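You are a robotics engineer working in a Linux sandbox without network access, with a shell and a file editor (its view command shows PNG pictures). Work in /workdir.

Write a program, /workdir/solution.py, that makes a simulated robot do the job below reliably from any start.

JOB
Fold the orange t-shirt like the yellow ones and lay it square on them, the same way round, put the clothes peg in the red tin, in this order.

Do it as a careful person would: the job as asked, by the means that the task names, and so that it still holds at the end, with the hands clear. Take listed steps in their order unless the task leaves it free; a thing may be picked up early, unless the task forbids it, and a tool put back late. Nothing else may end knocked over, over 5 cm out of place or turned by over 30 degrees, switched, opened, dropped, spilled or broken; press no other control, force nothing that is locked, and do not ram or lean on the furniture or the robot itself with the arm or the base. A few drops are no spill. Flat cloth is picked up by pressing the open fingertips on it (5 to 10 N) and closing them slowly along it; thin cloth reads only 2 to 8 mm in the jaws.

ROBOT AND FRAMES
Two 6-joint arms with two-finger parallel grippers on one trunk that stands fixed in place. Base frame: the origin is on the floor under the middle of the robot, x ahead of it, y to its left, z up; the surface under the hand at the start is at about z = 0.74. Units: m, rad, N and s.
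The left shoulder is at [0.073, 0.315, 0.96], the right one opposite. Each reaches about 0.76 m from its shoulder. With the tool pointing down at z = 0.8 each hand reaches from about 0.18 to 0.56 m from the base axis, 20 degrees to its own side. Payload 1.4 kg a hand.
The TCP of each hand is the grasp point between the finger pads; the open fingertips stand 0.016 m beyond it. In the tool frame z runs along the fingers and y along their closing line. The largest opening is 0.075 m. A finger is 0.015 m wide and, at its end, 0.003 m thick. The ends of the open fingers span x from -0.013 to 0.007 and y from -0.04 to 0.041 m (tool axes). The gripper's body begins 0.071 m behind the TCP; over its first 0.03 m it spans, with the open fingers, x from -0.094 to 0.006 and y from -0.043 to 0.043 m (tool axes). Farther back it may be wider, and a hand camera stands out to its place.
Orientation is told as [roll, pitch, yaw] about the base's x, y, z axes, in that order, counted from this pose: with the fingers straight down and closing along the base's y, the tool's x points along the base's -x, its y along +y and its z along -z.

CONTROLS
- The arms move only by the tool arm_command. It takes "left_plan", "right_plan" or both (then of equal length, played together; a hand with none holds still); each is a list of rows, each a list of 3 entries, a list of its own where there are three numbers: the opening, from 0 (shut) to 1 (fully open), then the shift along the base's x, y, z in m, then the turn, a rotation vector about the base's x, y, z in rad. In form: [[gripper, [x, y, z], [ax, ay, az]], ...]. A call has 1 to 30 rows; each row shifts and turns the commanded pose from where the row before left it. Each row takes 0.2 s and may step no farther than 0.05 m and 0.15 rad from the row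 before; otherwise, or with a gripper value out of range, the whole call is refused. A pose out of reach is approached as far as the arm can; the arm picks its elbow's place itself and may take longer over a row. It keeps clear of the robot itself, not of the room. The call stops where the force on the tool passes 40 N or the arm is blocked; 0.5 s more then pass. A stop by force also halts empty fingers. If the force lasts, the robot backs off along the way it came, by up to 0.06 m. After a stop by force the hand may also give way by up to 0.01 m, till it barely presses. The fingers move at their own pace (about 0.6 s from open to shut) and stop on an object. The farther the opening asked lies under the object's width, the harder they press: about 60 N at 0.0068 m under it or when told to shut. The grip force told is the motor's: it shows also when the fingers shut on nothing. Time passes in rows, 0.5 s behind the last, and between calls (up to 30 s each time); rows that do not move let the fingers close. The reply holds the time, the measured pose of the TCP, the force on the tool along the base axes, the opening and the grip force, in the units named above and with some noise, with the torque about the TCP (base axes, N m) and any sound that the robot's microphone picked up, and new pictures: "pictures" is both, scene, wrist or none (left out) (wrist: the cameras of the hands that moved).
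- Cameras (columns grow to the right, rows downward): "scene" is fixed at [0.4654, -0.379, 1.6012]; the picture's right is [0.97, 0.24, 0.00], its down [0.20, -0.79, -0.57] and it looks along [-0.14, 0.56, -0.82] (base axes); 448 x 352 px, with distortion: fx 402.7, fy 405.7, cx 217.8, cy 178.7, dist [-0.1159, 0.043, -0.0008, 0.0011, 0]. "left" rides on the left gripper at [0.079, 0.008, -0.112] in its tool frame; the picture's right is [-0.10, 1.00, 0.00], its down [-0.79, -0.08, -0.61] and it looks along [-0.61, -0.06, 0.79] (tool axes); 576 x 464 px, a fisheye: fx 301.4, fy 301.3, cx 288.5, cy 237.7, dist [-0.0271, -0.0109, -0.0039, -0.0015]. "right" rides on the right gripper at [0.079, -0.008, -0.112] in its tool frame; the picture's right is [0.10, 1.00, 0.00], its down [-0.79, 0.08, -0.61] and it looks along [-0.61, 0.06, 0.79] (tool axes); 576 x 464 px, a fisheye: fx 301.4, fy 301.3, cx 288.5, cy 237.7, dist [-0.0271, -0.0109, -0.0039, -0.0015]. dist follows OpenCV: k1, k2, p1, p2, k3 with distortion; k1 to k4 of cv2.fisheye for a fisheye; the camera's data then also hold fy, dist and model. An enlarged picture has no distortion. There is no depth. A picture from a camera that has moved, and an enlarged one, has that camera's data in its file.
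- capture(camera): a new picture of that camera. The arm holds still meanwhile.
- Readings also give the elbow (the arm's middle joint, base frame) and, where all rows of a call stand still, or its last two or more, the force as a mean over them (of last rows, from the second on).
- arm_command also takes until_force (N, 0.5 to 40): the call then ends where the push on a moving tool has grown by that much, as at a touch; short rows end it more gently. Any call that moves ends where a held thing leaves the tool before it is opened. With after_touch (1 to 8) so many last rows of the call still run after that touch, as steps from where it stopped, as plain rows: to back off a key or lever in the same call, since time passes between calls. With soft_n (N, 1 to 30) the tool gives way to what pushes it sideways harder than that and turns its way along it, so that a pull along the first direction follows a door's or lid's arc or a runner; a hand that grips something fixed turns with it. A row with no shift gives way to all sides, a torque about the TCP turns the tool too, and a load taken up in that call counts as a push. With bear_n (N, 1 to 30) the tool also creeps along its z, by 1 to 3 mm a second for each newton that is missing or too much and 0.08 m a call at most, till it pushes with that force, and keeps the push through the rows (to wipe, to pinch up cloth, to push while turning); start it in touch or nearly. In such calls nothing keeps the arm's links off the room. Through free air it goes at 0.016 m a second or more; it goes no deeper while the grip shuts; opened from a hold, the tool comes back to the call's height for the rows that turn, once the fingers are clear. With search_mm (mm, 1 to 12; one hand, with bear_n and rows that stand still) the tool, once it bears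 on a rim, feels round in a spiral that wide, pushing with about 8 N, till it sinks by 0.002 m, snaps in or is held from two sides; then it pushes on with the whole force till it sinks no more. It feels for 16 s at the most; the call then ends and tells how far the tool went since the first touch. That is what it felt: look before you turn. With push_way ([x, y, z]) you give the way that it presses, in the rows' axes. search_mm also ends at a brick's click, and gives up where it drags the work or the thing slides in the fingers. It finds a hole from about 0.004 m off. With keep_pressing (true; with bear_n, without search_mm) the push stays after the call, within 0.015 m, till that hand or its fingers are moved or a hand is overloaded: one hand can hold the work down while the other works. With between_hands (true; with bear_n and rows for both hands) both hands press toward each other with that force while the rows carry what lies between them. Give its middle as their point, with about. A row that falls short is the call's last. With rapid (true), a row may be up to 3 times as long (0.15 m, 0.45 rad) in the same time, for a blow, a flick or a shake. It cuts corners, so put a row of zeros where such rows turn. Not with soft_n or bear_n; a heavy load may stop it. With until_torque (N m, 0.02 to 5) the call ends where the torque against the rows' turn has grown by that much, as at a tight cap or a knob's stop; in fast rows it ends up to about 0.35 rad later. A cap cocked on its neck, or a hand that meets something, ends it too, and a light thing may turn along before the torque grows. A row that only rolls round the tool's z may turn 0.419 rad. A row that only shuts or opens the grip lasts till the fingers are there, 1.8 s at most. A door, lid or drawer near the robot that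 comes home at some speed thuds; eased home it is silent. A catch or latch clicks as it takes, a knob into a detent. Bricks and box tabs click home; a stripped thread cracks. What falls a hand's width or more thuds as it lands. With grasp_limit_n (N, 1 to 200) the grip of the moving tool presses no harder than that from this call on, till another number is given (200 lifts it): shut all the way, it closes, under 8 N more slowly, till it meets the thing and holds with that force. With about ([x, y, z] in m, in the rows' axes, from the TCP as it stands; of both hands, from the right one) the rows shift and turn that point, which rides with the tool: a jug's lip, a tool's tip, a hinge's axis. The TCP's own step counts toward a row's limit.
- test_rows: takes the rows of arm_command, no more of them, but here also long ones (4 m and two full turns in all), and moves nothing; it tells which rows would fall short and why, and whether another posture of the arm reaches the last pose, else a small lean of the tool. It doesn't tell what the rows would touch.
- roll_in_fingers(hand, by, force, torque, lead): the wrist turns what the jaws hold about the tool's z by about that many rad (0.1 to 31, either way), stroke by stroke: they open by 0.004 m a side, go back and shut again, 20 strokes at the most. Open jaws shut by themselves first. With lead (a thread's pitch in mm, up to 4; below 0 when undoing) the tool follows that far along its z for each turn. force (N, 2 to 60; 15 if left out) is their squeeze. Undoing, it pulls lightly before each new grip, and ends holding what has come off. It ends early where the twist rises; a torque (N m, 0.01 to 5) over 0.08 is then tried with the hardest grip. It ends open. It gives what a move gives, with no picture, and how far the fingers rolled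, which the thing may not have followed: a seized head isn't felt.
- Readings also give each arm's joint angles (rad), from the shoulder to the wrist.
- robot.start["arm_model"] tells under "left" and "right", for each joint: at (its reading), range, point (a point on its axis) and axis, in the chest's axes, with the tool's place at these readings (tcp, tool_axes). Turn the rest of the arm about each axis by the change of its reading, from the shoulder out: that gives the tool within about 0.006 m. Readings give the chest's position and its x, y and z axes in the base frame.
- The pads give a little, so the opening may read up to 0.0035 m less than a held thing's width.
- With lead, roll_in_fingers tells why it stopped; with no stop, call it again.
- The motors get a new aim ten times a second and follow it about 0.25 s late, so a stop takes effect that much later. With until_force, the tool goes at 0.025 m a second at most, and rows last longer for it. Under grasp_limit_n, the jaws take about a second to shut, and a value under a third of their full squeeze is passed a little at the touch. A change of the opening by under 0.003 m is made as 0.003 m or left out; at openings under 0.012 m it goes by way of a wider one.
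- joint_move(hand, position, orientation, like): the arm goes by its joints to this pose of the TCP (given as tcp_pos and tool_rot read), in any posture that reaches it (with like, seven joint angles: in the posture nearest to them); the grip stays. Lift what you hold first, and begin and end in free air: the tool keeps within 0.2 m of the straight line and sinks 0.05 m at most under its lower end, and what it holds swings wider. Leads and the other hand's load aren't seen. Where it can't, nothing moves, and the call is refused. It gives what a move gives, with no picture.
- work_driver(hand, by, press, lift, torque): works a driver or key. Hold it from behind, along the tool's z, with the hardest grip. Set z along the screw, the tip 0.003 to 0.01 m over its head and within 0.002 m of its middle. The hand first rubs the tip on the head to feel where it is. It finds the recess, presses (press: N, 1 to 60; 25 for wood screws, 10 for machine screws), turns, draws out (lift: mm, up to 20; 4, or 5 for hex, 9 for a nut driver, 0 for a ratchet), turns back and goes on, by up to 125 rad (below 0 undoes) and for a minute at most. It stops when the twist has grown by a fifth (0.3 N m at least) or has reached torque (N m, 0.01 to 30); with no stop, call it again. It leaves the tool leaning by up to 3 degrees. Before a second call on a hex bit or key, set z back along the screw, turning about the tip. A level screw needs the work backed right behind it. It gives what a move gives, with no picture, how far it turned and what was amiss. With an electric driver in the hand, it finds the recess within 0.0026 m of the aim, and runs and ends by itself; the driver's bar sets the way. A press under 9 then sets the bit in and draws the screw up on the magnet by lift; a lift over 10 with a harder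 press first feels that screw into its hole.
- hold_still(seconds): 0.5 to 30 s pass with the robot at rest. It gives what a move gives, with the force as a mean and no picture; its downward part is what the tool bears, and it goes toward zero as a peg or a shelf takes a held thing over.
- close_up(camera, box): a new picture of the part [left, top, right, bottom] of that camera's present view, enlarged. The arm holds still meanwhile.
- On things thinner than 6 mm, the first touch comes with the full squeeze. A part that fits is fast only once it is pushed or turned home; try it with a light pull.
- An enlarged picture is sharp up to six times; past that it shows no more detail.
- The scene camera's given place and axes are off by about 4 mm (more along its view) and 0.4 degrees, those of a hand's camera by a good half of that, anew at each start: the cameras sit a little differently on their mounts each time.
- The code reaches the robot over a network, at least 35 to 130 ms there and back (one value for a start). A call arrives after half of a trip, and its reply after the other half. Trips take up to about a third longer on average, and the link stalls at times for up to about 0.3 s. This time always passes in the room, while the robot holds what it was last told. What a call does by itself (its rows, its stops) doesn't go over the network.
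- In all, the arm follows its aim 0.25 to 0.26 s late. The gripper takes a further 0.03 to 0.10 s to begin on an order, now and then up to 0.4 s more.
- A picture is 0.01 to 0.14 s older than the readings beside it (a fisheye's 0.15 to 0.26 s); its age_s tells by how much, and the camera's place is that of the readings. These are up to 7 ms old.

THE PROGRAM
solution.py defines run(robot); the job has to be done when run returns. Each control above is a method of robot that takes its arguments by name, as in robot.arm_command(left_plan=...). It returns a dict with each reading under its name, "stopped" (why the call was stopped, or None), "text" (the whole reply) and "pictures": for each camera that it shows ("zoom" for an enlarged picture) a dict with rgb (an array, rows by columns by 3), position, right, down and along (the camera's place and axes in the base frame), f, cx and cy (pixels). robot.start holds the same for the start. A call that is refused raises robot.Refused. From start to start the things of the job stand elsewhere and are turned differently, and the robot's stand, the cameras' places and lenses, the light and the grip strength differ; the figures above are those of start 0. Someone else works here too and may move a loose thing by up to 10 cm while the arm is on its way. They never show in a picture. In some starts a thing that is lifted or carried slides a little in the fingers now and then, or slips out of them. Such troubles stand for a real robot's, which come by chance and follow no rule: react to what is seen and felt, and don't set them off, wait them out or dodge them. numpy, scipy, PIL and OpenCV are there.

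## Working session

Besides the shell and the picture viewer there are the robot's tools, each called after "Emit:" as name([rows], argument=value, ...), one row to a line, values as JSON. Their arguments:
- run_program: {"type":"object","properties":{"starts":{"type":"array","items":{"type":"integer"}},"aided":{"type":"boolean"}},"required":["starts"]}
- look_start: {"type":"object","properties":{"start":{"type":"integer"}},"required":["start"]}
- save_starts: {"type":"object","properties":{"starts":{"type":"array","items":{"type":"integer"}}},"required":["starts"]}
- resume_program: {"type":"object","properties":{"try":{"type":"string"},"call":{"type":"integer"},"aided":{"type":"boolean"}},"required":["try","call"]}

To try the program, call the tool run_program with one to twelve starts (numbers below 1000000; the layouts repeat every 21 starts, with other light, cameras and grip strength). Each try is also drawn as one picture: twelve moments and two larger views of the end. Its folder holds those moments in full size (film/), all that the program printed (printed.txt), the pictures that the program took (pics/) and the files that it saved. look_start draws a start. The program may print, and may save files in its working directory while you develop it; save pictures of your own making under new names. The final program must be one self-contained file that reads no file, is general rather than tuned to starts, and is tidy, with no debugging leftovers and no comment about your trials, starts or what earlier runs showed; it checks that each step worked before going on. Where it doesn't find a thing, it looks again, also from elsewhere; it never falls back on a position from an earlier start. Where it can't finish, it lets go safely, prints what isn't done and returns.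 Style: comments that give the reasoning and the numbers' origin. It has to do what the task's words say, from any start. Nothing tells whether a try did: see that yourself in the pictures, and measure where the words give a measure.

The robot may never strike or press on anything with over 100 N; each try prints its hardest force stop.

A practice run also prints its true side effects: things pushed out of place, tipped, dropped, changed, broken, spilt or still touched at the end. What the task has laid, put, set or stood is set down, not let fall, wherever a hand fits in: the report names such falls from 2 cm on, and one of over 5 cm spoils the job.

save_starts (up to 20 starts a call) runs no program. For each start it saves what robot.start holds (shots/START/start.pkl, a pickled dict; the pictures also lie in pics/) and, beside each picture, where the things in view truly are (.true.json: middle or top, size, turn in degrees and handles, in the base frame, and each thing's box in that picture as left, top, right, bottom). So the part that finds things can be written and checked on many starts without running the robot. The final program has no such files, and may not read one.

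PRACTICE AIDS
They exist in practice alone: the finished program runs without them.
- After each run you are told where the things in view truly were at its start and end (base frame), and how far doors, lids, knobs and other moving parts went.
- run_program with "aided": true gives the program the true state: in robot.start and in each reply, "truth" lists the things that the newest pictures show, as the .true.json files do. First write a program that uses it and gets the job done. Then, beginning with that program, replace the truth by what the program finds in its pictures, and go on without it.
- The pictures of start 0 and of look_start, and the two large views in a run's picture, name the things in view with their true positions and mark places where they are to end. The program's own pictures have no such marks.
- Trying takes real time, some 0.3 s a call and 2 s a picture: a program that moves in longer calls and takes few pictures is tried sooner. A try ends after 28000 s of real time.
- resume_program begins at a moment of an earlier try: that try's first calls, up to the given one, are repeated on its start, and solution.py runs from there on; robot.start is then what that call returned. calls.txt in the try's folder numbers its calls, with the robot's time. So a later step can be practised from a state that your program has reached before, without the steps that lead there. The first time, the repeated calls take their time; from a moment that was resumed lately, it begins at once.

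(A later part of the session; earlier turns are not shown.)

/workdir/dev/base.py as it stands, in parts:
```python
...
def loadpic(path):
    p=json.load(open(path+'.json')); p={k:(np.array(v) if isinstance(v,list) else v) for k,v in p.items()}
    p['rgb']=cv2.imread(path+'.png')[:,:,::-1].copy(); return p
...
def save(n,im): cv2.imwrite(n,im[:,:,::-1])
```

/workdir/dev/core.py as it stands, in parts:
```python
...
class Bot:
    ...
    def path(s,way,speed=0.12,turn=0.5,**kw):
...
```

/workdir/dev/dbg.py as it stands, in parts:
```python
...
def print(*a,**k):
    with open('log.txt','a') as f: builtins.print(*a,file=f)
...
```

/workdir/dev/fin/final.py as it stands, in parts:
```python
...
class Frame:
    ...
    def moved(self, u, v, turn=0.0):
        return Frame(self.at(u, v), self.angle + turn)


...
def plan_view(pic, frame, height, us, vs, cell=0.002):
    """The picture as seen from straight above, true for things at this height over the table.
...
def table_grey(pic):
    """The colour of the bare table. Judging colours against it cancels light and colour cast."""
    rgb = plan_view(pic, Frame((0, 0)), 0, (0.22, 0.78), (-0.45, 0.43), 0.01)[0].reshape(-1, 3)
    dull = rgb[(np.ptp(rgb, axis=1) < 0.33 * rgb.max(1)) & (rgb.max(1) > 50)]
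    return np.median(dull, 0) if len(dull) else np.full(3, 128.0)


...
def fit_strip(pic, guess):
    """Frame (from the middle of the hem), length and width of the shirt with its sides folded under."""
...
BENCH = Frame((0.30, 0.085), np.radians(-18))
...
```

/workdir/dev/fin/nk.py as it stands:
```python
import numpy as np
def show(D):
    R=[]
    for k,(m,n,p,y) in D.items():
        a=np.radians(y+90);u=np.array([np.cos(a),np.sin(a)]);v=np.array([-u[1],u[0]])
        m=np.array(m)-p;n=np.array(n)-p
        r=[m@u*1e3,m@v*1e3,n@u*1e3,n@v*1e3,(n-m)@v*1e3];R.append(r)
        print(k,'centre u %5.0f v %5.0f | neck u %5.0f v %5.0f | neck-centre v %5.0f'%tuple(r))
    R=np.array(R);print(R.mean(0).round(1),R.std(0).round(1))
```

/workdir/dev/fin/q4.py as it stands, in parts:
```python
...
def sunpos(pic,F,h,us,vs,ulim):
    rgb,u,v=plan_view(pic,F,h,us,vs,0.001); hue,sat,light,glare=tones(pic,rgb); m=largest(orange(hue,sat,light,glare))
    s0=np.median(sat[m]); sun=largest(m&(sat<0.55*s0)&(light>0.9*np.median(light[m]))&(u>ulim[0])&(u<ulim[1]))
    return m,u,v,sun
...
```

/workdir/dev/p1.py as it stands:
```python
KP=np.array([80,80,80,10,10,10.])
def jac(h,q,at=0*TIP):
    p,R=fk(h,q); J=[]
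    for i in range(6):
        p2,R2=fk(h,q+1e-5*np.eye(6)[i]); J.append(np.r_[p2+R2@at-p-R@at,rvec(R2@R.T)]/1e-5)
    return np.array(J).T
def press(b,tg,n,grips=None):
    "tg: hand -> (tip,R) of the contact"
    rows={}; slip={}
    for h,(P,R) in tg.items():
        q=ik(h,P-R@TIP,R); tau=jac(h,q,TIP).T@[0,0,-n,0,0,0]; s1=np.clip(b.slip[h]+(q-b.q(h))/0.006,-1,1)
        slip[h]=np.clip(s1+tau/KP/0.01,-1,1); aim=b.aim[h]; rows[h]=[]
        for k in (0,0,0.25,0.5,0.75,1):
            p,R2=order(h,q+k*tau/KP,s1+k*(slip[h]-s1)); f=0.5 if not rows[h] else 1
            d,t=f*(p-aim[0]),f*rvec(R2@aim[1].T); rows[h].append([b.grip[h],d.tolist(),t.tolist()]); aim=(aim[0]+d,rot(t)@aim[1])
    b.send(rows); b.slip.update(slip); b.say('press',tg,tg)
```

```bash
cd /workdir/dev/fin; python3 p1.py 044; python3 - <<'E'
import nk
nk.show({544:([0.325,0.317],[0.442,0.308],[0.336,0.322],-94),545:([0.293,0.403],[0.403,0.417],[0.29,0.401],-78),546:([0.301,0.361],[0.415,0.381],[0.304,0.364],-80),547:([0.337,0.344],[0.451,0.321],[0.341,0.342],-106),548:([0.275,0.351],[0.382,0.342],[0.284,0.352],-89),549:([0.288,0.278],[0.401,0.298],[0.292,0.279],-79),550:([0.332,0.31],[0.45,0.314],[0.336,0.309],-88),551:([0.29,0.306],[0.395,0.288],[0.286,0.307],-95),552:([0.301,0.283],[0.417,0.307],[0.305,0.282],-82),553:([0.359,0.295],[0.471,0.296],[0.356,0.293],-84),554:([0.338,0.291],[0.446,0.274],[0.347,0.293],-92),555:([0.299,0.324],[0.41,0.338],[0.304,0.319],-83)})
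E
```

```text
544 u  -116  110 len  226 | v  -107   85 width  192 | far  -108   86 near   -98   84 | sun  -34 | cam shift 10
545 u   -99  120 len  219 | v   -91   94 width  185 | far   -92   90 near   -90   93 | sun  -30 | cam shift 3
546 u  -110  119 len  229 | v   -93   90 width  183 | far   -88   91 near   -92   85 | sun  -32 | cam shift 8
547 u  -109  119 len  228 | v   -91   99 width  190 | far   -82  101 near   -94   81 | sun  -27 | cam shift 13
548 u  -114  110 len  224 | v   -93   93 width  186 | far   -94   85 near   -89   94 | sun  -33 | cam shift 16
549 u  -111  111 len  222 | v   -91   95 width  186 | far   -89   98 near   -91   82 | sun  -31 | cam shift 24
550 u  -109  116 len  225 | v   -84   92 width  176 | far   -84   93 near   -83   89 | sun  -30 | cam shift 9
551 u   -99  123 len  222 | v  -100  100 width  200 | far   -95  103 near  -102   82 | sun  -39 | cam shift 16
552 u  -111  125 len  236 | v   -93   86 width  179 | far   -84   87 near   -93   86 | sun  -26 | cam shift 23
553 u  -103  122 len  225 | v   -85   91 width  176 | far   -83   89 near   -84   92 | sun  -34 | cam shift 27
554 u  -114  103 len  217 | v   -98   89 width  187 | far  -100   91 near   -87   87 | sun  -37 | cam shift 7
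555 u  -110  112 len  222 | v   -90   98 width  188 | far   -90   99 near   -87   94 | sun  -30 | cam shift 13
544 centre u   -11 v    -6 | neck u   107 v    -7 | neck-centre v    -1
545 centre u     3 v     1 | neck u   114 v    -8 | neck-centre v    -9
546 centre u    -3 v    -2 | neck u   112 v    -3 | neck-centre v    -0
547 centre u    -4 v     1 | neck u   112 v    10 | neck-centre v     9
548 centre u    -9 v    -1 | neck u    98 v   -12 | neck-centre v   -11
549 centre u    -4 v    -0 | neck u   111 v    -2 | neck-centre v    -2
550 centre u    -4 v     1 | neck u   114 v     1 | neck-centre v    -0
551 centre u     4 v    -1 | neck u   110 v    -9 | neck-centre v    -9
552 centre u    -4 v     2 | neck u   114 v     9 | neck-centre v     8
553 centre u     3 v     2 | neck u   115 v    -9 | neck-centre v   -11
554 centre u    -9 v    -2 | neck u   100 v   -16 | neck-centre v   -13
555 centre u    -4 v     6 | neck u   108 v     6 | neck-centre v     0
[ -3.5  -0.  109.4  -3.2  -3.2] [4.7 2.7 5.4 8.  7. ]
```

View /workdir/dev/o.png

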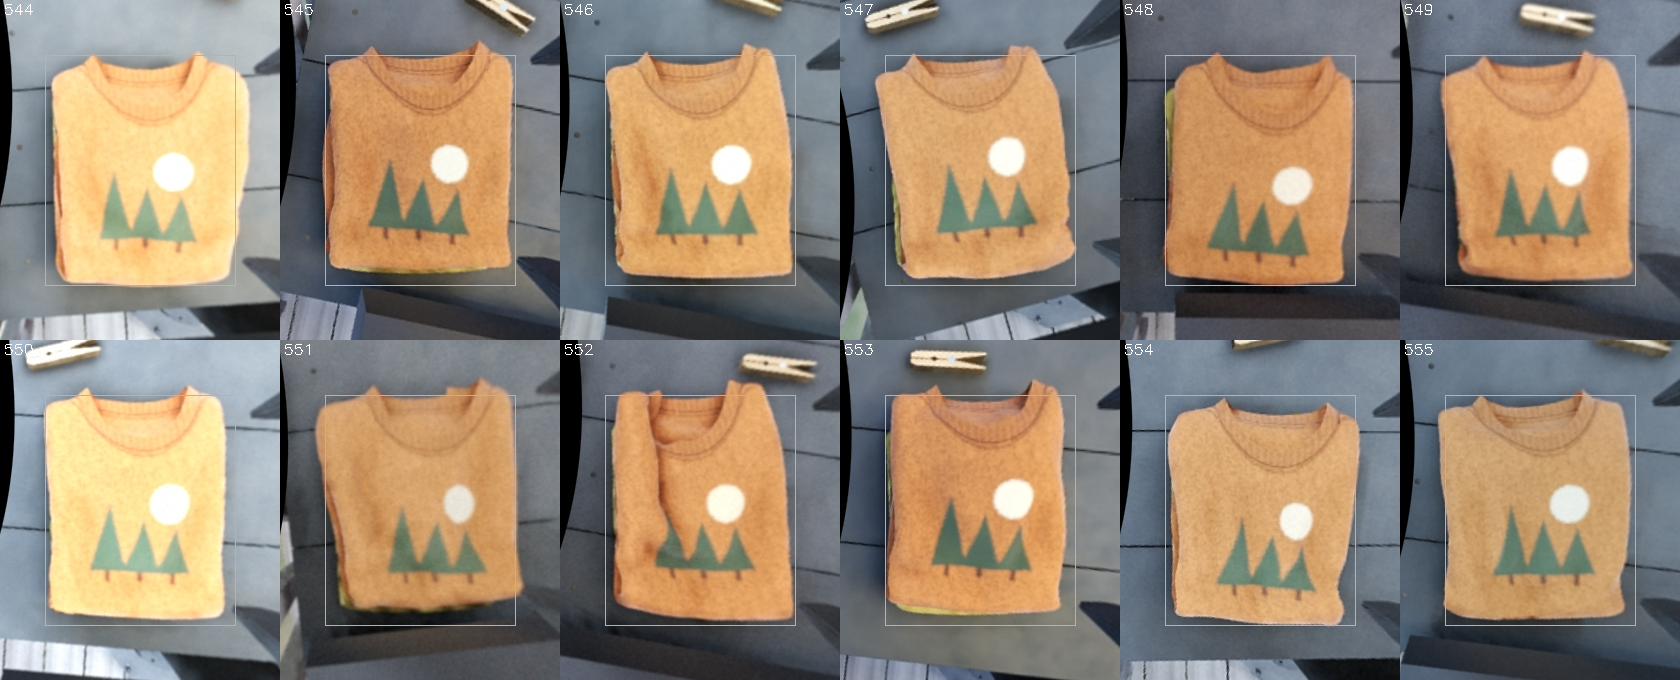

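```bash
cd /workdir/dev/fin; ls ../../runs/044_start552/pics | grep png | tr '\n' ' '; python3 - <<'E'
import cv2,glob,numpy as np
d='/workdir/runs/044_start552/pics/'
P=sorted(glob.glob(d+'*.png'))
sel=[p for p in P if 50<int(p.split('/')[-1][:3])<112]
ims=[]
for p in sel:
    im=cv2.resize(cv2.imread(p),(576,464)); cv2.putText(im,p.split('/')[-1],(5,20),0,0.7,(255,255,255),2); ims.append(im)
ims+=[ims[0]*0]*(9-len(ims))
cv2.imwrite('../o.png',np.vstack([np.hstack(ims[i:i+3]) for i in (0,3,6)]))
E
```

```text
000_left.png 000_right.png 000_scene.png 002_zoom.png 006_right.png 010_right.png 013_right.png 017_right.png 020_right.png 026_left.png 029_left.png 033_left.png 036_left.png 040_left.png 044_left.png 054_right.png 067_zoom.png 071_left.png 075_right.png 084_zoom.png 102_left.png 103_zoom.png 106_left.png 107_zoom.png 111_left.png 114_left.png 124_left.png 129_zoom.png 132_left.png 
```

View /workdir/dev/o.png

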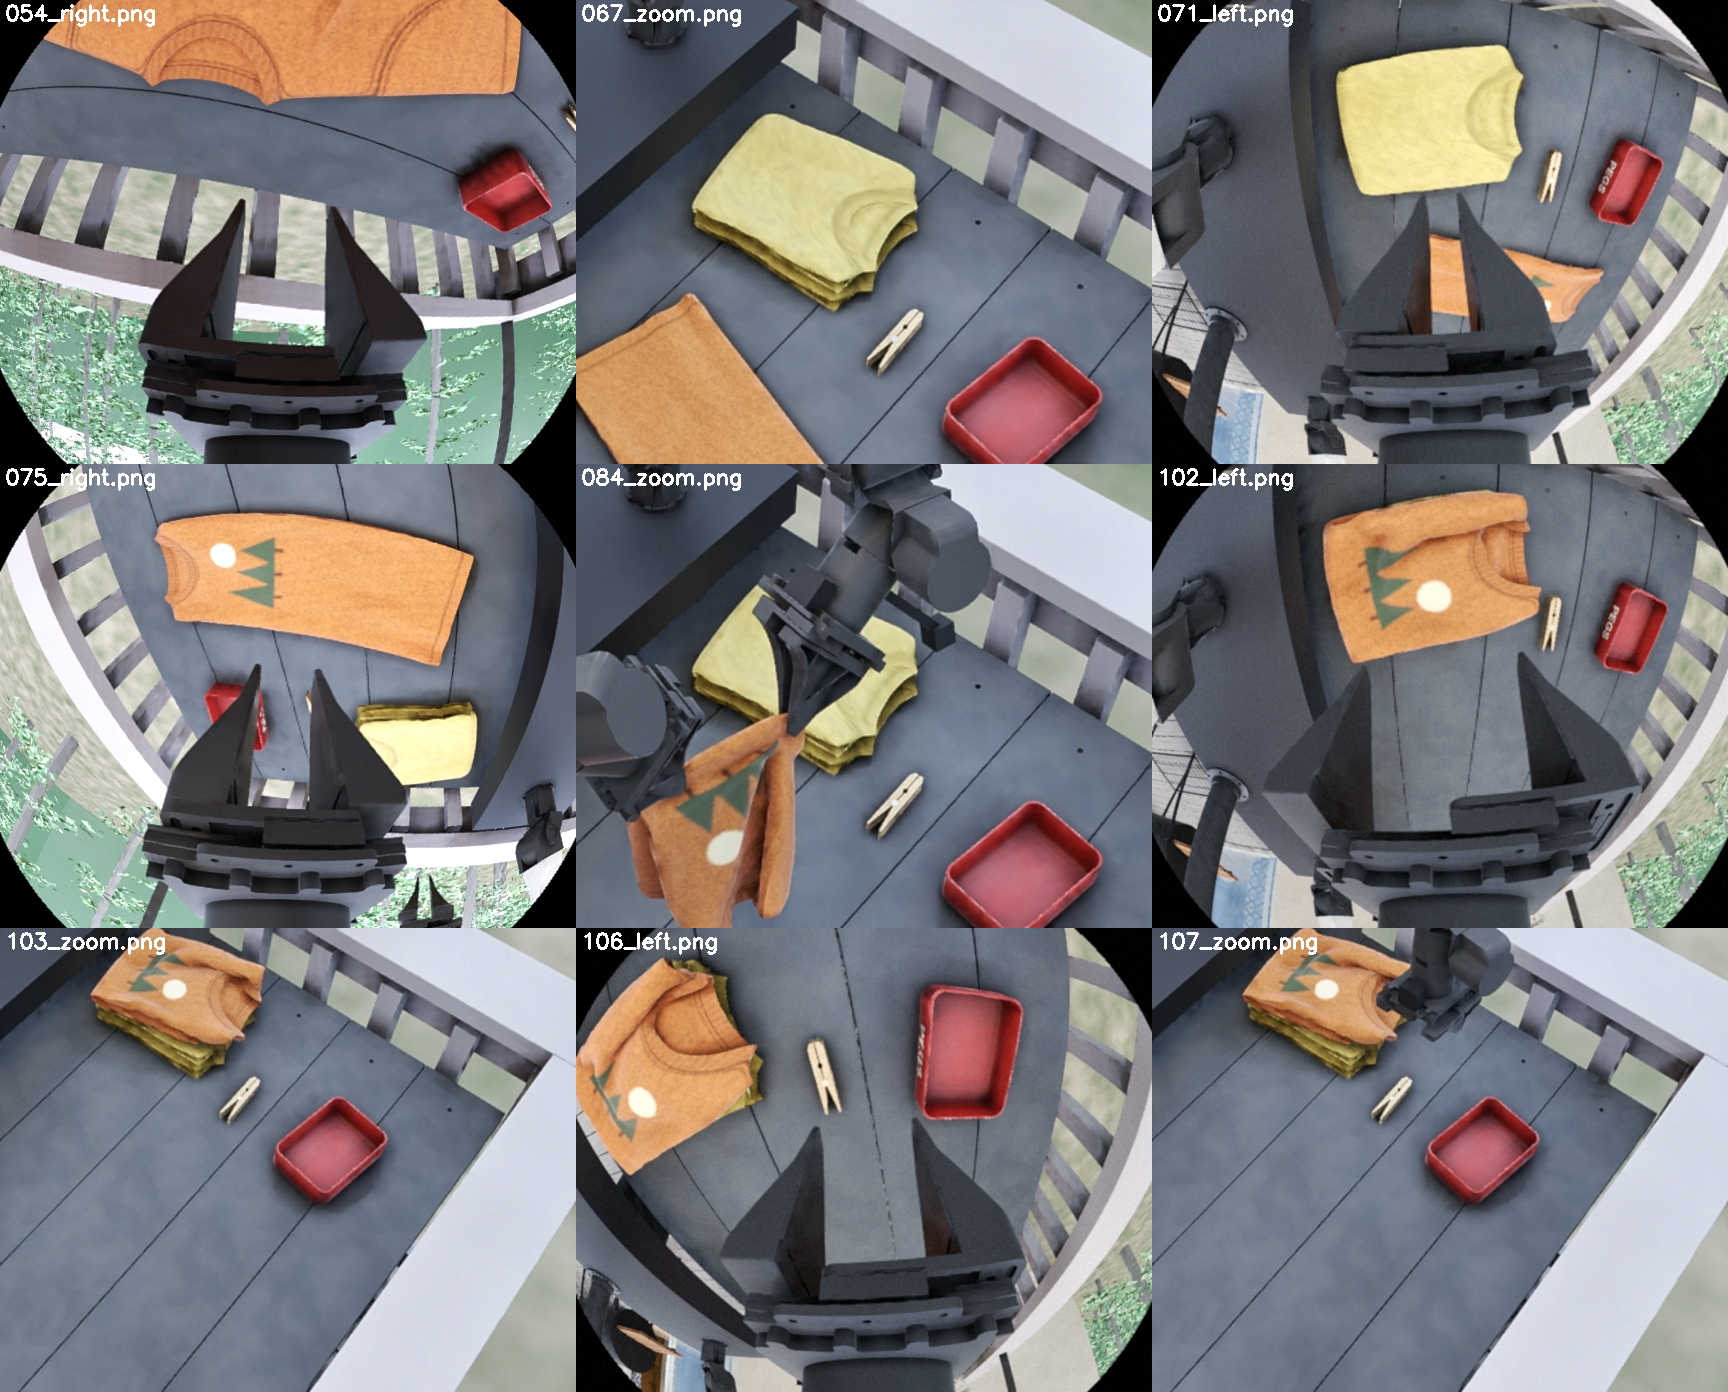

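View /workdir/runs/044_start552/film.png

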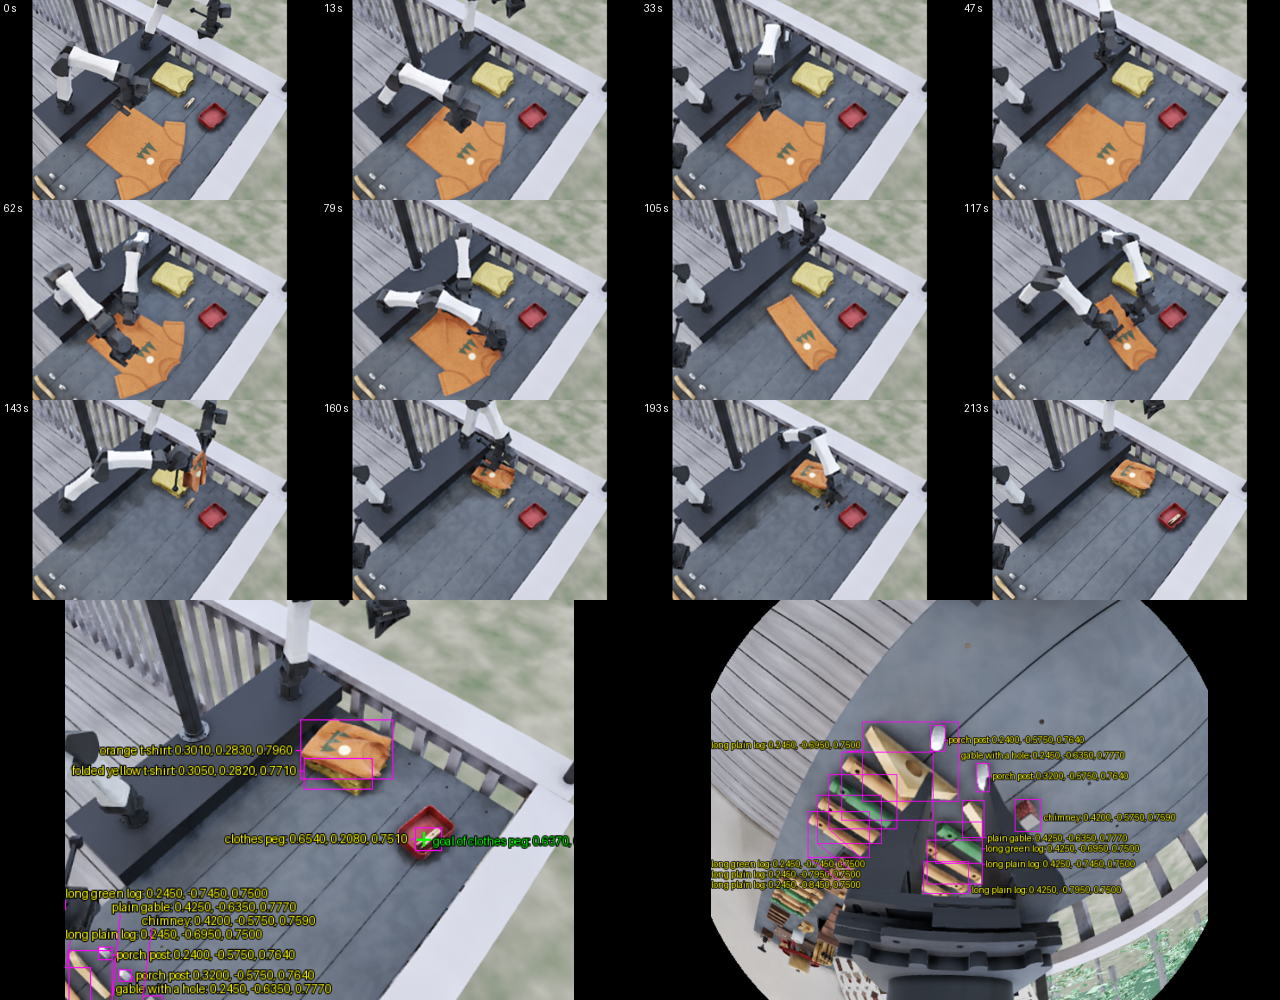

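```bash
cd /workdir/dev/fin; cat > y2.py <<'E'
import sys,glob,os; sys.path.insert(0,'..')
import cv2,numpy as np
ims=[]
for r in sys.argv[1:]:
  for d in sorted(glob.glob(f'/workdir/runs/{r}_start*')):
    P=sorted(glob.glob(d+'/pics/*.png')); z=[i for i,p in enumerate(P) if 'zoom' in p]
    k=[i for i in z if 'right' in P[i-1] and i>10]
    im=cv2.resize(cv2.imread(P[k[-1]]),(300,236)); cv2.putText(im,d[-3:],(3,14),0,0.5,(255,255,255),1); ims.append(im)
n=6
ims+=[ims[0]*0]*(-len(ims)%n)
cv2.imwrite('../o.png',np.vstack([np.hstack(ims[i:i+n]) for i in range(0,len(ims),n)]))
E
python3 y2.py 044 042
```

```text
(no output)
```

View /workdir/dev/o.png

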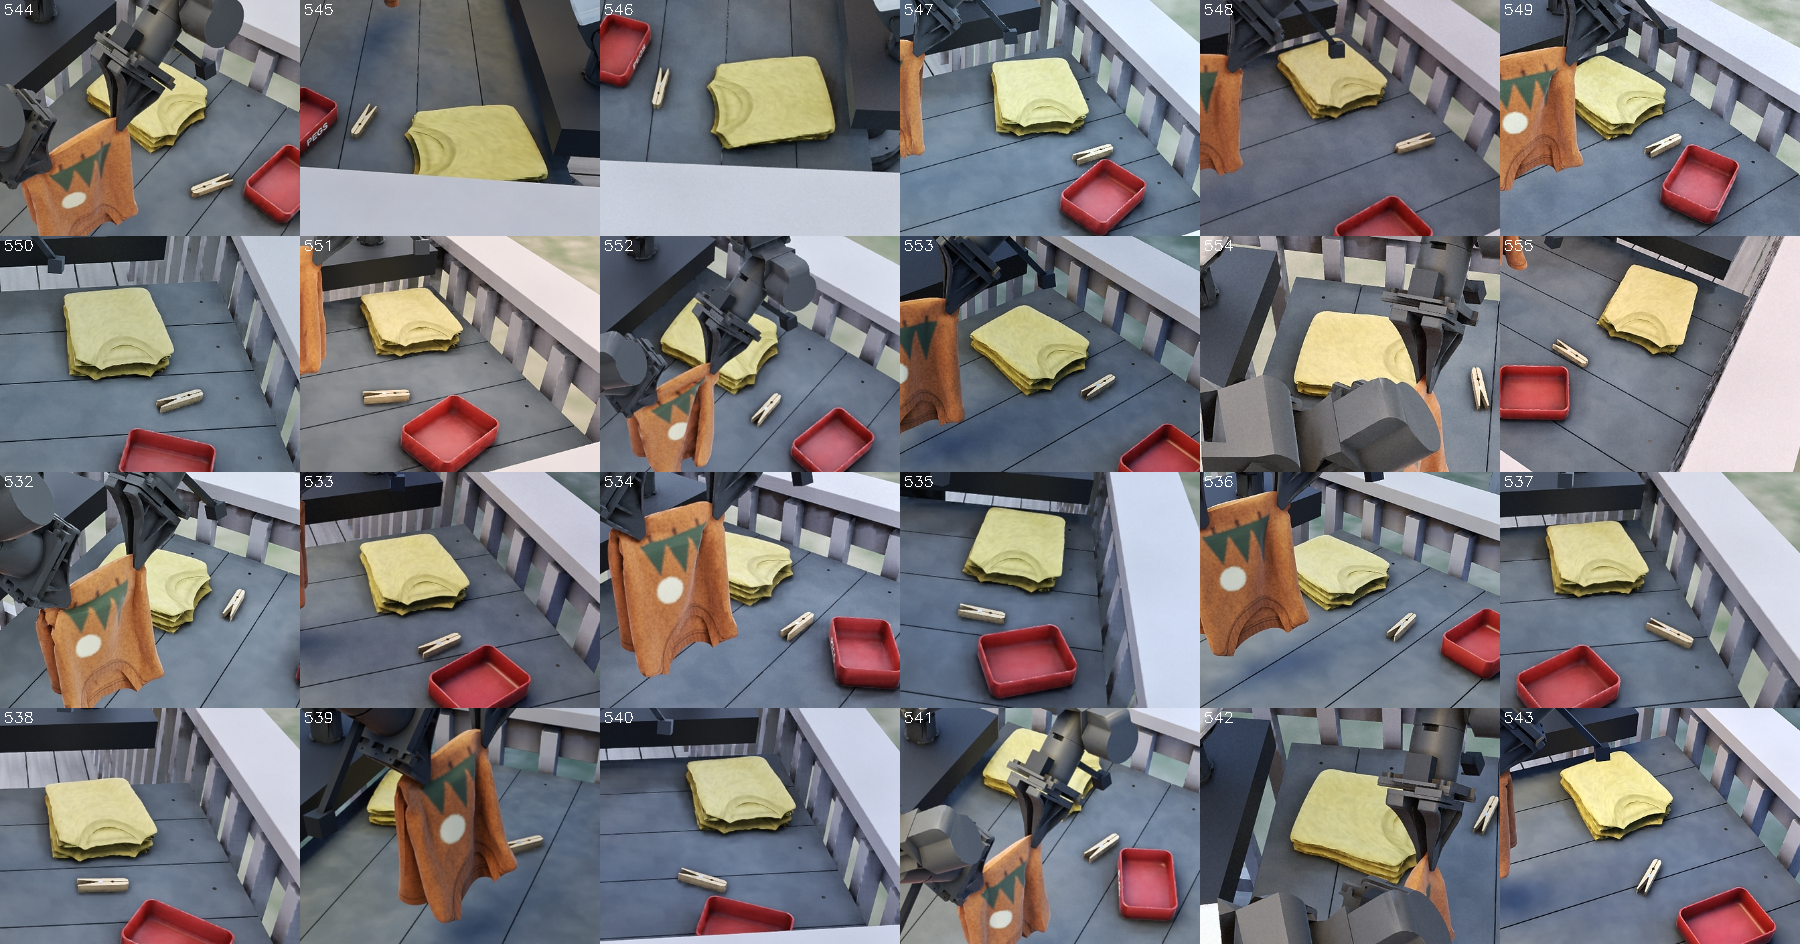

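```bash
cd /workdir/dev/fin; cat w12.py | head -70; cat q4.py | head -30; cat ../../runs/044_start552/pics/075_right.json | tr -d ' \n' | cut -c1-700
```

```text
# ---- development wrapper
import builtins, pickle, inspect
KEPT = {}
def log(*a):
    with open('log.txt', 'a') as f: builtins.print(*a, file=f)
Frame.__repr__ = lambda s: f'F({s.origin[0]:.3f},{s.origin[1]:.3f},{np.degrees(s.angle):.1f})'
Fit.__repr__ = lambda s: f'{s.frame} m={s.misfit:.2f}'
def _where(): return [f'{f.function}:{f.lineno}' for f in inspect.stack()[2:] if f.function not in ('send','follow','move','<genexpr>','move_both','jaws','press','look_from','inner')][0]
_send = Rig.send
def send(s, rows, drag=None, **k):
    try: return _send(s, rows, drag, **k)
    finally:
        L = s.reply
        log(f"{L['time']:5.1f}", _where(), *[f"{h[0]}{(s.pose(h)[0]*1e3).round().astype(int).tolist()} r{np.degrees(L[h+'_tool_rot']).round().astype(int).tolist()} F{L[h+'_wrist_force'][2]} w{L[h+'_width']*1e3:.1f}".replace(', ', ',') for h in rows], L['stopped'] or '', *[f'!! {k[-20:]}: {v}' for k, v in L.items() if 'out of reach' in k or 'sound' in k])
Rig.send = send
def _spy(name, keep=False, show=lambda r: r):
    f = globals()[name]
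    def inner(*a, **k):
        r = f(*a, **k); log('  ', name, show(r))
        if keep: KEPT.setdefault(name, []).append((a, r)); pickle.dump([(n, [[{'frame': (x.origin, x.angle)} if isinstance(x, Frame) else x for x in a if isinstance(x, (dict, Frame))] for a, r in v]) for n, v in KEPT.items()], open('kept.pkl', 'wb'))
        return r
    globals()[name] = inner
for n in ('fit_shirt', 'fit_pile', 'plate_overlap'): _spy(n)
for n in ('fit_strip', 'lies_square', 'peg_in_tin', 'tin_is_there', 'fit_peg', 'fit_tin'): _spy(n, True)
_spy('solve_errors', show=lambda r: r and (r[1], [np.degrees(c[:6]).round(1).tolist() for c in r[0].values()]))
_spy('plan_release', show=lambda r: r[0].round(3))
_match = match
def match(*a, **k):
    r = _match(*a, **k)
    if k.get('pull'): log('   match', a[2], r)
    return r
_run = run
def run(robot):
    pickle.dump(robot.start.get('truth'), open('truth0.pkl', 'wb'))
    _run(robot)
    pickle.dump(robot.capture(camera='scene').get('truth'), open('truth1.pkl', 'wb'))


# ---- experiment: flat sleeve, shifted pinch
import random
VAR = random.SystemRandom().choice('PQ')
SHIFT = {'P': 0.0, 'Q': 0.01}[VAR]
EX = {'var': VAR}
def _tr(rig, tag):
    r = rig.robot.capture(camera='scene')
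    EX.setdefault('pics', {})[tag, 'scene'] = r['pictures']['scene']
    for t in r.get('truth') or []:
        if 'orange' in t['name']: EX[tag] = t
    EX[tag + '_hands'] = [rig.pose(h) for h in HANDS]
    pickle.dump(EX, open('ex.pkl', 'wb'))
_tags = iter(['top', 'turn', 'hang', 'over'])
_cch = check_cloth_held
def check_cloth_held(rig):
    _cch(rig); _tr(rig, next(_tags))
_lift, _lay, _los = lift_strip, lay_strip, lay_on_sides
def lay_on_sides(rig):
    r = _los(rig); _tr(rig, 'strip'); return r
def lift_strip(rig, strip, fold, reach):
    EX['strip_frame'] = (strip.origin, strip.angle); _lift(rig, strip.moved(0, SHIFT), fold, reach)
def lay_strip(rig, goal, last, reach):
    EX['goal'] = (goal.origin, goal.angle); _lay(rig, goal.moved(0, SHIFT), last, reach)
def stow_peg(rig, pile): raise Stuck('experiment: peg step left out')
import sys,pickle,glob,re,os; sys.path.insert(0,'..')
from base import loadpic,save
from final import *
def sunpos(pic,F,h,us,vs,ulim):
    rgb,u,v=plan_view(pic,F,h,us,vs,0.001); hue,sat,light,glare=tones(pic,rgb); m=largest(orange(hue,sat,light,glare))
    s0=np.median(sat[m]); sun=largest(m&(sat<0.55*s0)&(light>0.9*np.median(light[m]))&(u>ulim[0])&(u<ulim[1]))
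    return m,u,v,sun
if __name__=='__main__':
  for r in sys.argv[1:]:
    for d in sorted(glob.glob(f'/workdir/runs/{r}_start*')):
        K=dict(pickle.load(open(d+'/kept.pkl','rb'))); pic=K['fit_strip'][0][0]
        var=pickle.load(open(d+'/ex.pkl','rb'))['var'] if os.path.exists(d+'/ex.pkl') else '-'
        m,u,v,sun=sunpos(pic,BENCH,0.008,(-0.08,0.48),(-0.26,0.08),(0.22,0.37))
        def e(x): i=int((x+0.08)*1e3); return v[i][m[i]].max()*1e3,v[i][m[i]].min()*1e3
        su,sv=u[sun].mean(),v[sun].mean()*1e3
        a=K['lies_square'][0]; M,U,V,S=sunpos(a[0],Frame(*a[1]['frame']),0.06,(-0.17,0.17),(-0.17,0.17),(-0.05,0.07)); far=M&(U>0); pv=V[S].mean()*1e3
        L,R=e(su+0.03)
        print(r,d[-3:],var,'hem %4.0f %4.0f'%e(0.01),' mid %4.0f %4.0f'%e(0.19),' sh %4.0f %4.0f'%(L,R),' sun %4.0f %4.0f'%(su*1e3,sv),' sunL %4.0f sunR %4.0f'%(L-sv,sv-R),' | packet L %4.0f R %4.0f w %4.0f sunL %4.0f sunR %4.0f'%(V[far].max()*1e3,V[far].min()*1e3,np.ptp(V[far])*1e3,V[far].max()*1e3-pv,pv-V[far].min()*1e3))
{"position":[0.358,-0.1459,1.1215],"right":[-0.9459,0.2136,-0.244],"down":[-0.0114,0.7301,0.6833],"along":[0.3241,0.6491,-0.6883],"f":301.4,"cx":288.5,"cy":237.7,"fy":301.3,"dist":[-0.0271,-0.0109,-0.0039,-0.0015],"model":"fisheye","age_s":0.169}
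```

```bash
cd /workdir/dev/fin; cat > y3.py <<'E'
import sys,glob,os; sys.path.insert(0,'..')
from base import loadpic,save
from final import *
from q4 import sunpos
ims=[]
for r in sys.argv[1:]:
  for d in sorted(glob.glob(f'/workdir/runs/{r}_start*')):
    P=sorted(glob.glob(d+'/pics/*.png')); z=[i for i,p in enumerate(P) if 'zoom' in p]
    k=[i for i in z if 'right' in P[i-1] and i>10]
    pic=loadpic(P[k[-1]-1][:-4]); pic['grey']=table_grey(pic)
    F,l,w=fit_strip(pic,BENCH.moved(-0.03,-0.08))
    m,u,v,sun=sunpos(pic,F,0.008,(-0.02,0.48),(-0.13,0.13),(0.22,0.4))
    def e(x): i=int((x+0.02)*1e3); return v[i][m[i]].max()*1e3,v[i][m[i]].min()*1e3
    print(d[-3:],'len %.0f w %.0f'%(l*1e3,w*1e3),'hem %4.0f %4.0f'%e(0.02),' mid %4.0f %4.0f'%e(0.22),' sh %4.0f %4.0f'%e(0.38),'sun %4.0f %4.0f'%(u[sun].mean()*1e3,v[sun].mean()*1e3))
    rgb=plan_view(pic,F,0.008,(-0.02,0.48),(-0.12,0.12),0.0016)[0][::-1,::-1].copy(); cv2.putText(rgb,d[-3:],(3,14),0,0.5,(255,255,255),1); ims.append(rgb)
n=12
ims+=[ims[0]*0]*(-len(ims)%n)
save('../o.png',np.vstack([np.hstack(ims[i:i+n]) for i in range(0,len(ims),n)]))
E
python3 y3.py 044 042
```

```text
544 len 452 w 189 hem   97  -95  mid   92  -97  sh   92  -91 sun  330  -26
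545 len 477 w 205 hem  103  -95  mid  102 -102  sh  100  -98 sun  345  -26
546 len 472 w 185 hem   93  -84  mid   94  -89  sh   97  -90 sun  336  -21
547 len 458 w 184 hem   91  -90  mid   90  -92  sh   93  -91 sun  336  -24
548 len 444 w 185 hem   99  -96  mid   89  -92  sh   93  -91 sun  327  -29
549 len 454 w 188 hem   90  -90  mid   92  -95  sh   96  -91 sun  331  -25
550 len 442 w 173 hem   89  -86  mid   84  -89  sh   85  -83 sun  324  -27
551 len 473 w 196 hem   99  -98  mid   96  -97  sh   99  -97 sun  336  -37
552 len 451 w 181 hem   94  -89  mid   88  -92  sh   91  -86 sun  331  -27
553 len 460 w 187 hem   94  -94  mid   91  -95  sh   92  -90 sun  336  -28
554 len 445 w 177 hem   92  -87  mid   85  -88  sh   87  -85 sun  327  -29
555 len 438 w 170 hem   88  -82  mid   82  -85  sh   87  -85 sun  322  -27
532 len 446 w 180 hem   92  -89  mid   87  -93  sh   88  -87 sun  328  -33
533 len 453 w 189 hem   95  -93  mid   92  -95  sh   95  -91 sun  331  -26
534 len 442 w 174 hem   87  -87  mid   84  -85  sh   88  -85 sun  326  -24
535 len 434 w 178 hem   90  -90  mid   85  -90  sh   86  -85 sun  322  -27
536 len 439 w 179 hem   91  -89  mid   87  -92  sh   86  -85 sun  327  -28
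537 len 436 w 167 hem   88  -83  mid   80  -86  sh   81  -78 sun  324  -28
538 len 452 w 176 hem   91  -88  mid   84  -92  sh   85  -82 sun  328  -30
539 len 453 w 183 hem   95  -89  mid   89  -93  sh   87  -87 sun  330  -29
540 len 444 w 176 hem   92  -87  mid   84  -89  sh   87  -86 sun  327  -31
541 len 441 w 175 hem   91  -92  mid   85  -88  sh   82  -84 sun  324  -27
542 len 451 w 178 hem   92  -87  mid   87  -88  sh   90  -84 sun  326  -24
543 len 448 w 179 hem   94  -91  mid   86  -94  sh   84  -84 sun  330  -31
```

View /workdir/dev/o.png

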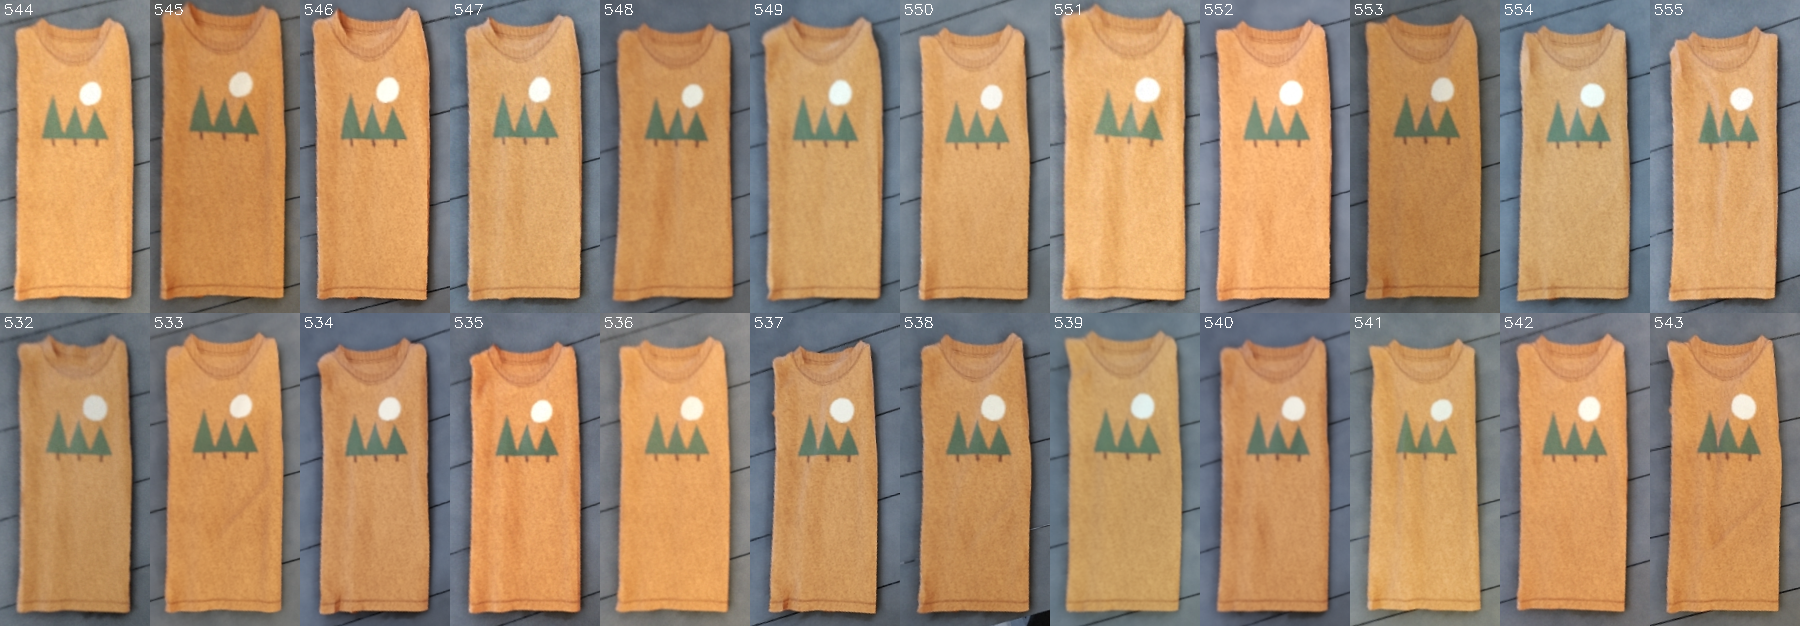

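```bash
cd /workdir/runs/044_start552; ls film; python3 - <<'E'
import cv2,glob,numpy as np
F=sorted(glob.glob('film/*.png')+glob.glob('film/*.jpg'))
print(cv2.imread(F[0]).shape)
a=cv2.imread('pics/084_zoom.png'); h,w=a.shape[:2]; print(a.shape)
def crop(im,x0,y0,x1,y1): h,w=im.shape[:2]; return cv2.resize(im[int(y0*h):int(y1*h),int(x0*w):int(x1*w)],(480,480),interpolation=cv2.INTER_CUBIC)
ims=[crop(cv2.imread(F[7]),0.35,0.35,0.75,0.87),crop(a,0,0.35,0.52,1),crop(cv2.imread(F[8]),0.4,0.1,0.75,0.55),crop(cv2.imread(F[9]),0.4,0.1,0.75,0.55)]
cv2.imwrite('/workdir/dev/o.png',np.hstack(ims))
E
sed -n 40,80p calls.txt | tr '\n' ';'
```

```text
00_0s.png
01_13s.png
02_33s.png
03_47s.png
04_62s.png
05_79s.png
06_105s.png
07_117s.png
08_143s.png
09_160s.png
10_193s.png
11_213s.png
(400, 640, 3)
(352, 448, 3)
40 63.2 s arm_command;41 65.0 s arm_command;42 66.8 s arm_command;43 68.0 s hold_still;44 68.1 s capture;45 70.0 s arm_command;46 71.8 s arm_command;47 79.4 s arm_command;48 80.3 s arm_command;49 83.9 s arm_command;50 88.5 s arm_command;51 92.1 s arm_command;52 93.1 s arm_command;53 98.9 s arm_command;54 99.0 s close_up;55 103.8 s arm_command;56 105.0 s hold_still;57 105.1 s capture;58 109.5 s arm_command;59 110.8 s hold_still;60 110.8 s capture;61 114.8 s arm_command;62 116.6 s arm_command;63 118.4 s arm_command;64 135.2 s arm_command;65 136.3 s arm_command;66 140.0 s arm_command;67 140.1 s close_up;68 143.4 s arm_command;69 148.5 s arm_command;70 149.7 s arm_command;71 152.0 s arm_command;72 157.8 s arm_command;73 160.2 s arm_command;74 162.0 s arm_command;75 163.4 s arm_command;76 164.9 s arm_command;77 166.7 s arm_command;78 168.1 s arm_command;79 171.5 s arm_command;80 172.8 s hold_still;
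```

View /workdir/dev/o.png

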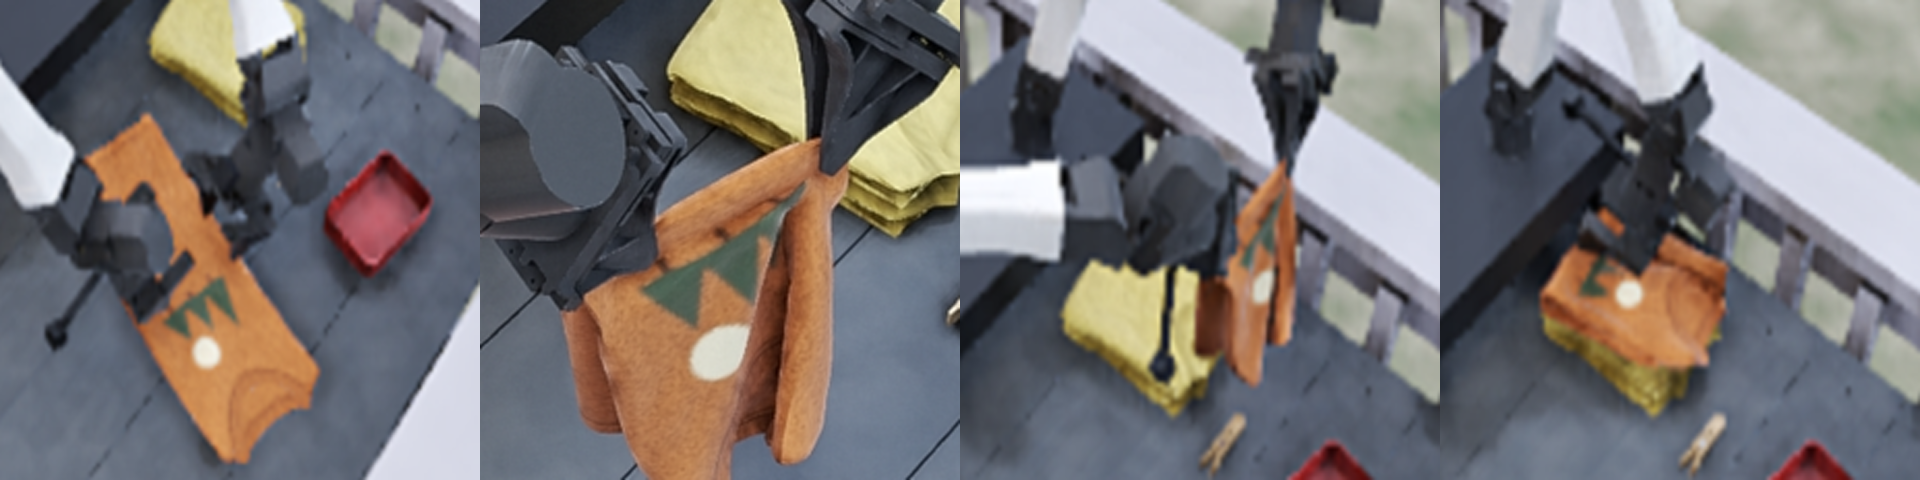

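```bash
cd /workdir/runs; for d in 044_start* 042_start*; do python3 - $d <<'E'
import sys
L=[l.split() for l in open(sys.argv[1]+'/calls.txt')]
t=[0]+[float(l[1]) for l in L]; n=[l[3] for l in L]
z=[i for i,x in enumerate(n) if x=='close_up']
k=[i for i in z if n[i-1]=='arm_command' and i>40][1]
print(sys.argv[1][-3:],' '.join('%.1f'%(t[i+1]-t[i]) for i in range(k-7,k)),'| first',' '.join('%.1f'%(t[i+1]-t[i]) for i in range(30,k-7) if t[i+1]-t[i]>6.5))
E
done
```

```text
544 0.1 3.9 1.9 1.8 9.8 1.1 3.9 | first 8.1 9.1
545 0.1 3.7 1.8 1.7 9.0 1.0 3.7 | first 7.2
546 0.1 3.8 2.0 1.8 6.8 1.0 3.8 | first 6.8
547 0.1 3.9 2.0 1.8 9.8 1.1 3.9 | first 8.1 7.9
548 0.1 3.7 1.9 1.9 9.0 1.0 3.8 | first 7.1
549 0.0 3.7 1.9 1.7 9.2 0.9 3.8 | first 6.9 7.8 13.8
550 3.7 1.8 2.5 6.2 6.0 0.7 3.8 | first 6.8 7.6 7.6
551 0.1 3.9 1.9 1.8 9.4 1.1 3.8 | first 7.2
552 0.0 4.0 1.8 1.8 16.8 1.1 3.7 | first 6.8 7.6
553 0.1 3.7 2.1 1.8 6.6 1.0 3.8 | first 7.3 7.6 9.1
554 0.0 3.9 1.9 1.7 9.2 0.9 3.8 | first 7.8 7.8
555 0.1 3.7 1.9 1.8 10.7 1.0 3.8 | first 7.2 8.6 7.8
532 0.1 3.7 1.9 1.9 9.0 1.0 3.8 | first 6.6 7.7
533 3.8 1.9 2.4 6.5 6.0 0.9 3.8 | first 6.6 8.6
534 3.6 1.9 1.8 6.2 6.0 0.9 3.8 | first 6.8 7.6 7.9
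535 4.0 2.1 1.9 6.2 6.0 1.0 3.7 | first 7.2 7.8 13.3
536 4.0 1.9 1.7 6.4 6.0 0.8 3.9 | first 7.8
537 3.7 1.9 1.9 5.9 5.9 0.8 3.9 | first 7.4 7.5 7.5
538 0.1 3.7 1.9 1.8 9.0 1.0 3.7 | first 8.7 7.6
539 0.1 3.8 1.8 1.9 11.1 1.0 3.7 | first 6.6 7.7 7.7
540 0.1 3.6 2.1 1.7 9.0 0.9 3.7 | first 6.9 8.7 7.6
541 0.1 3.9 2.0 1.8 11.2 1.2 3.8 | first 7.6
542 0.0 4.1 1.9 1.7 9.0 0.9 3.7 | first 
543 0.0 3.7 1.8 1.8 9.2 0.9 4.0 | first 6.9 7.5
```

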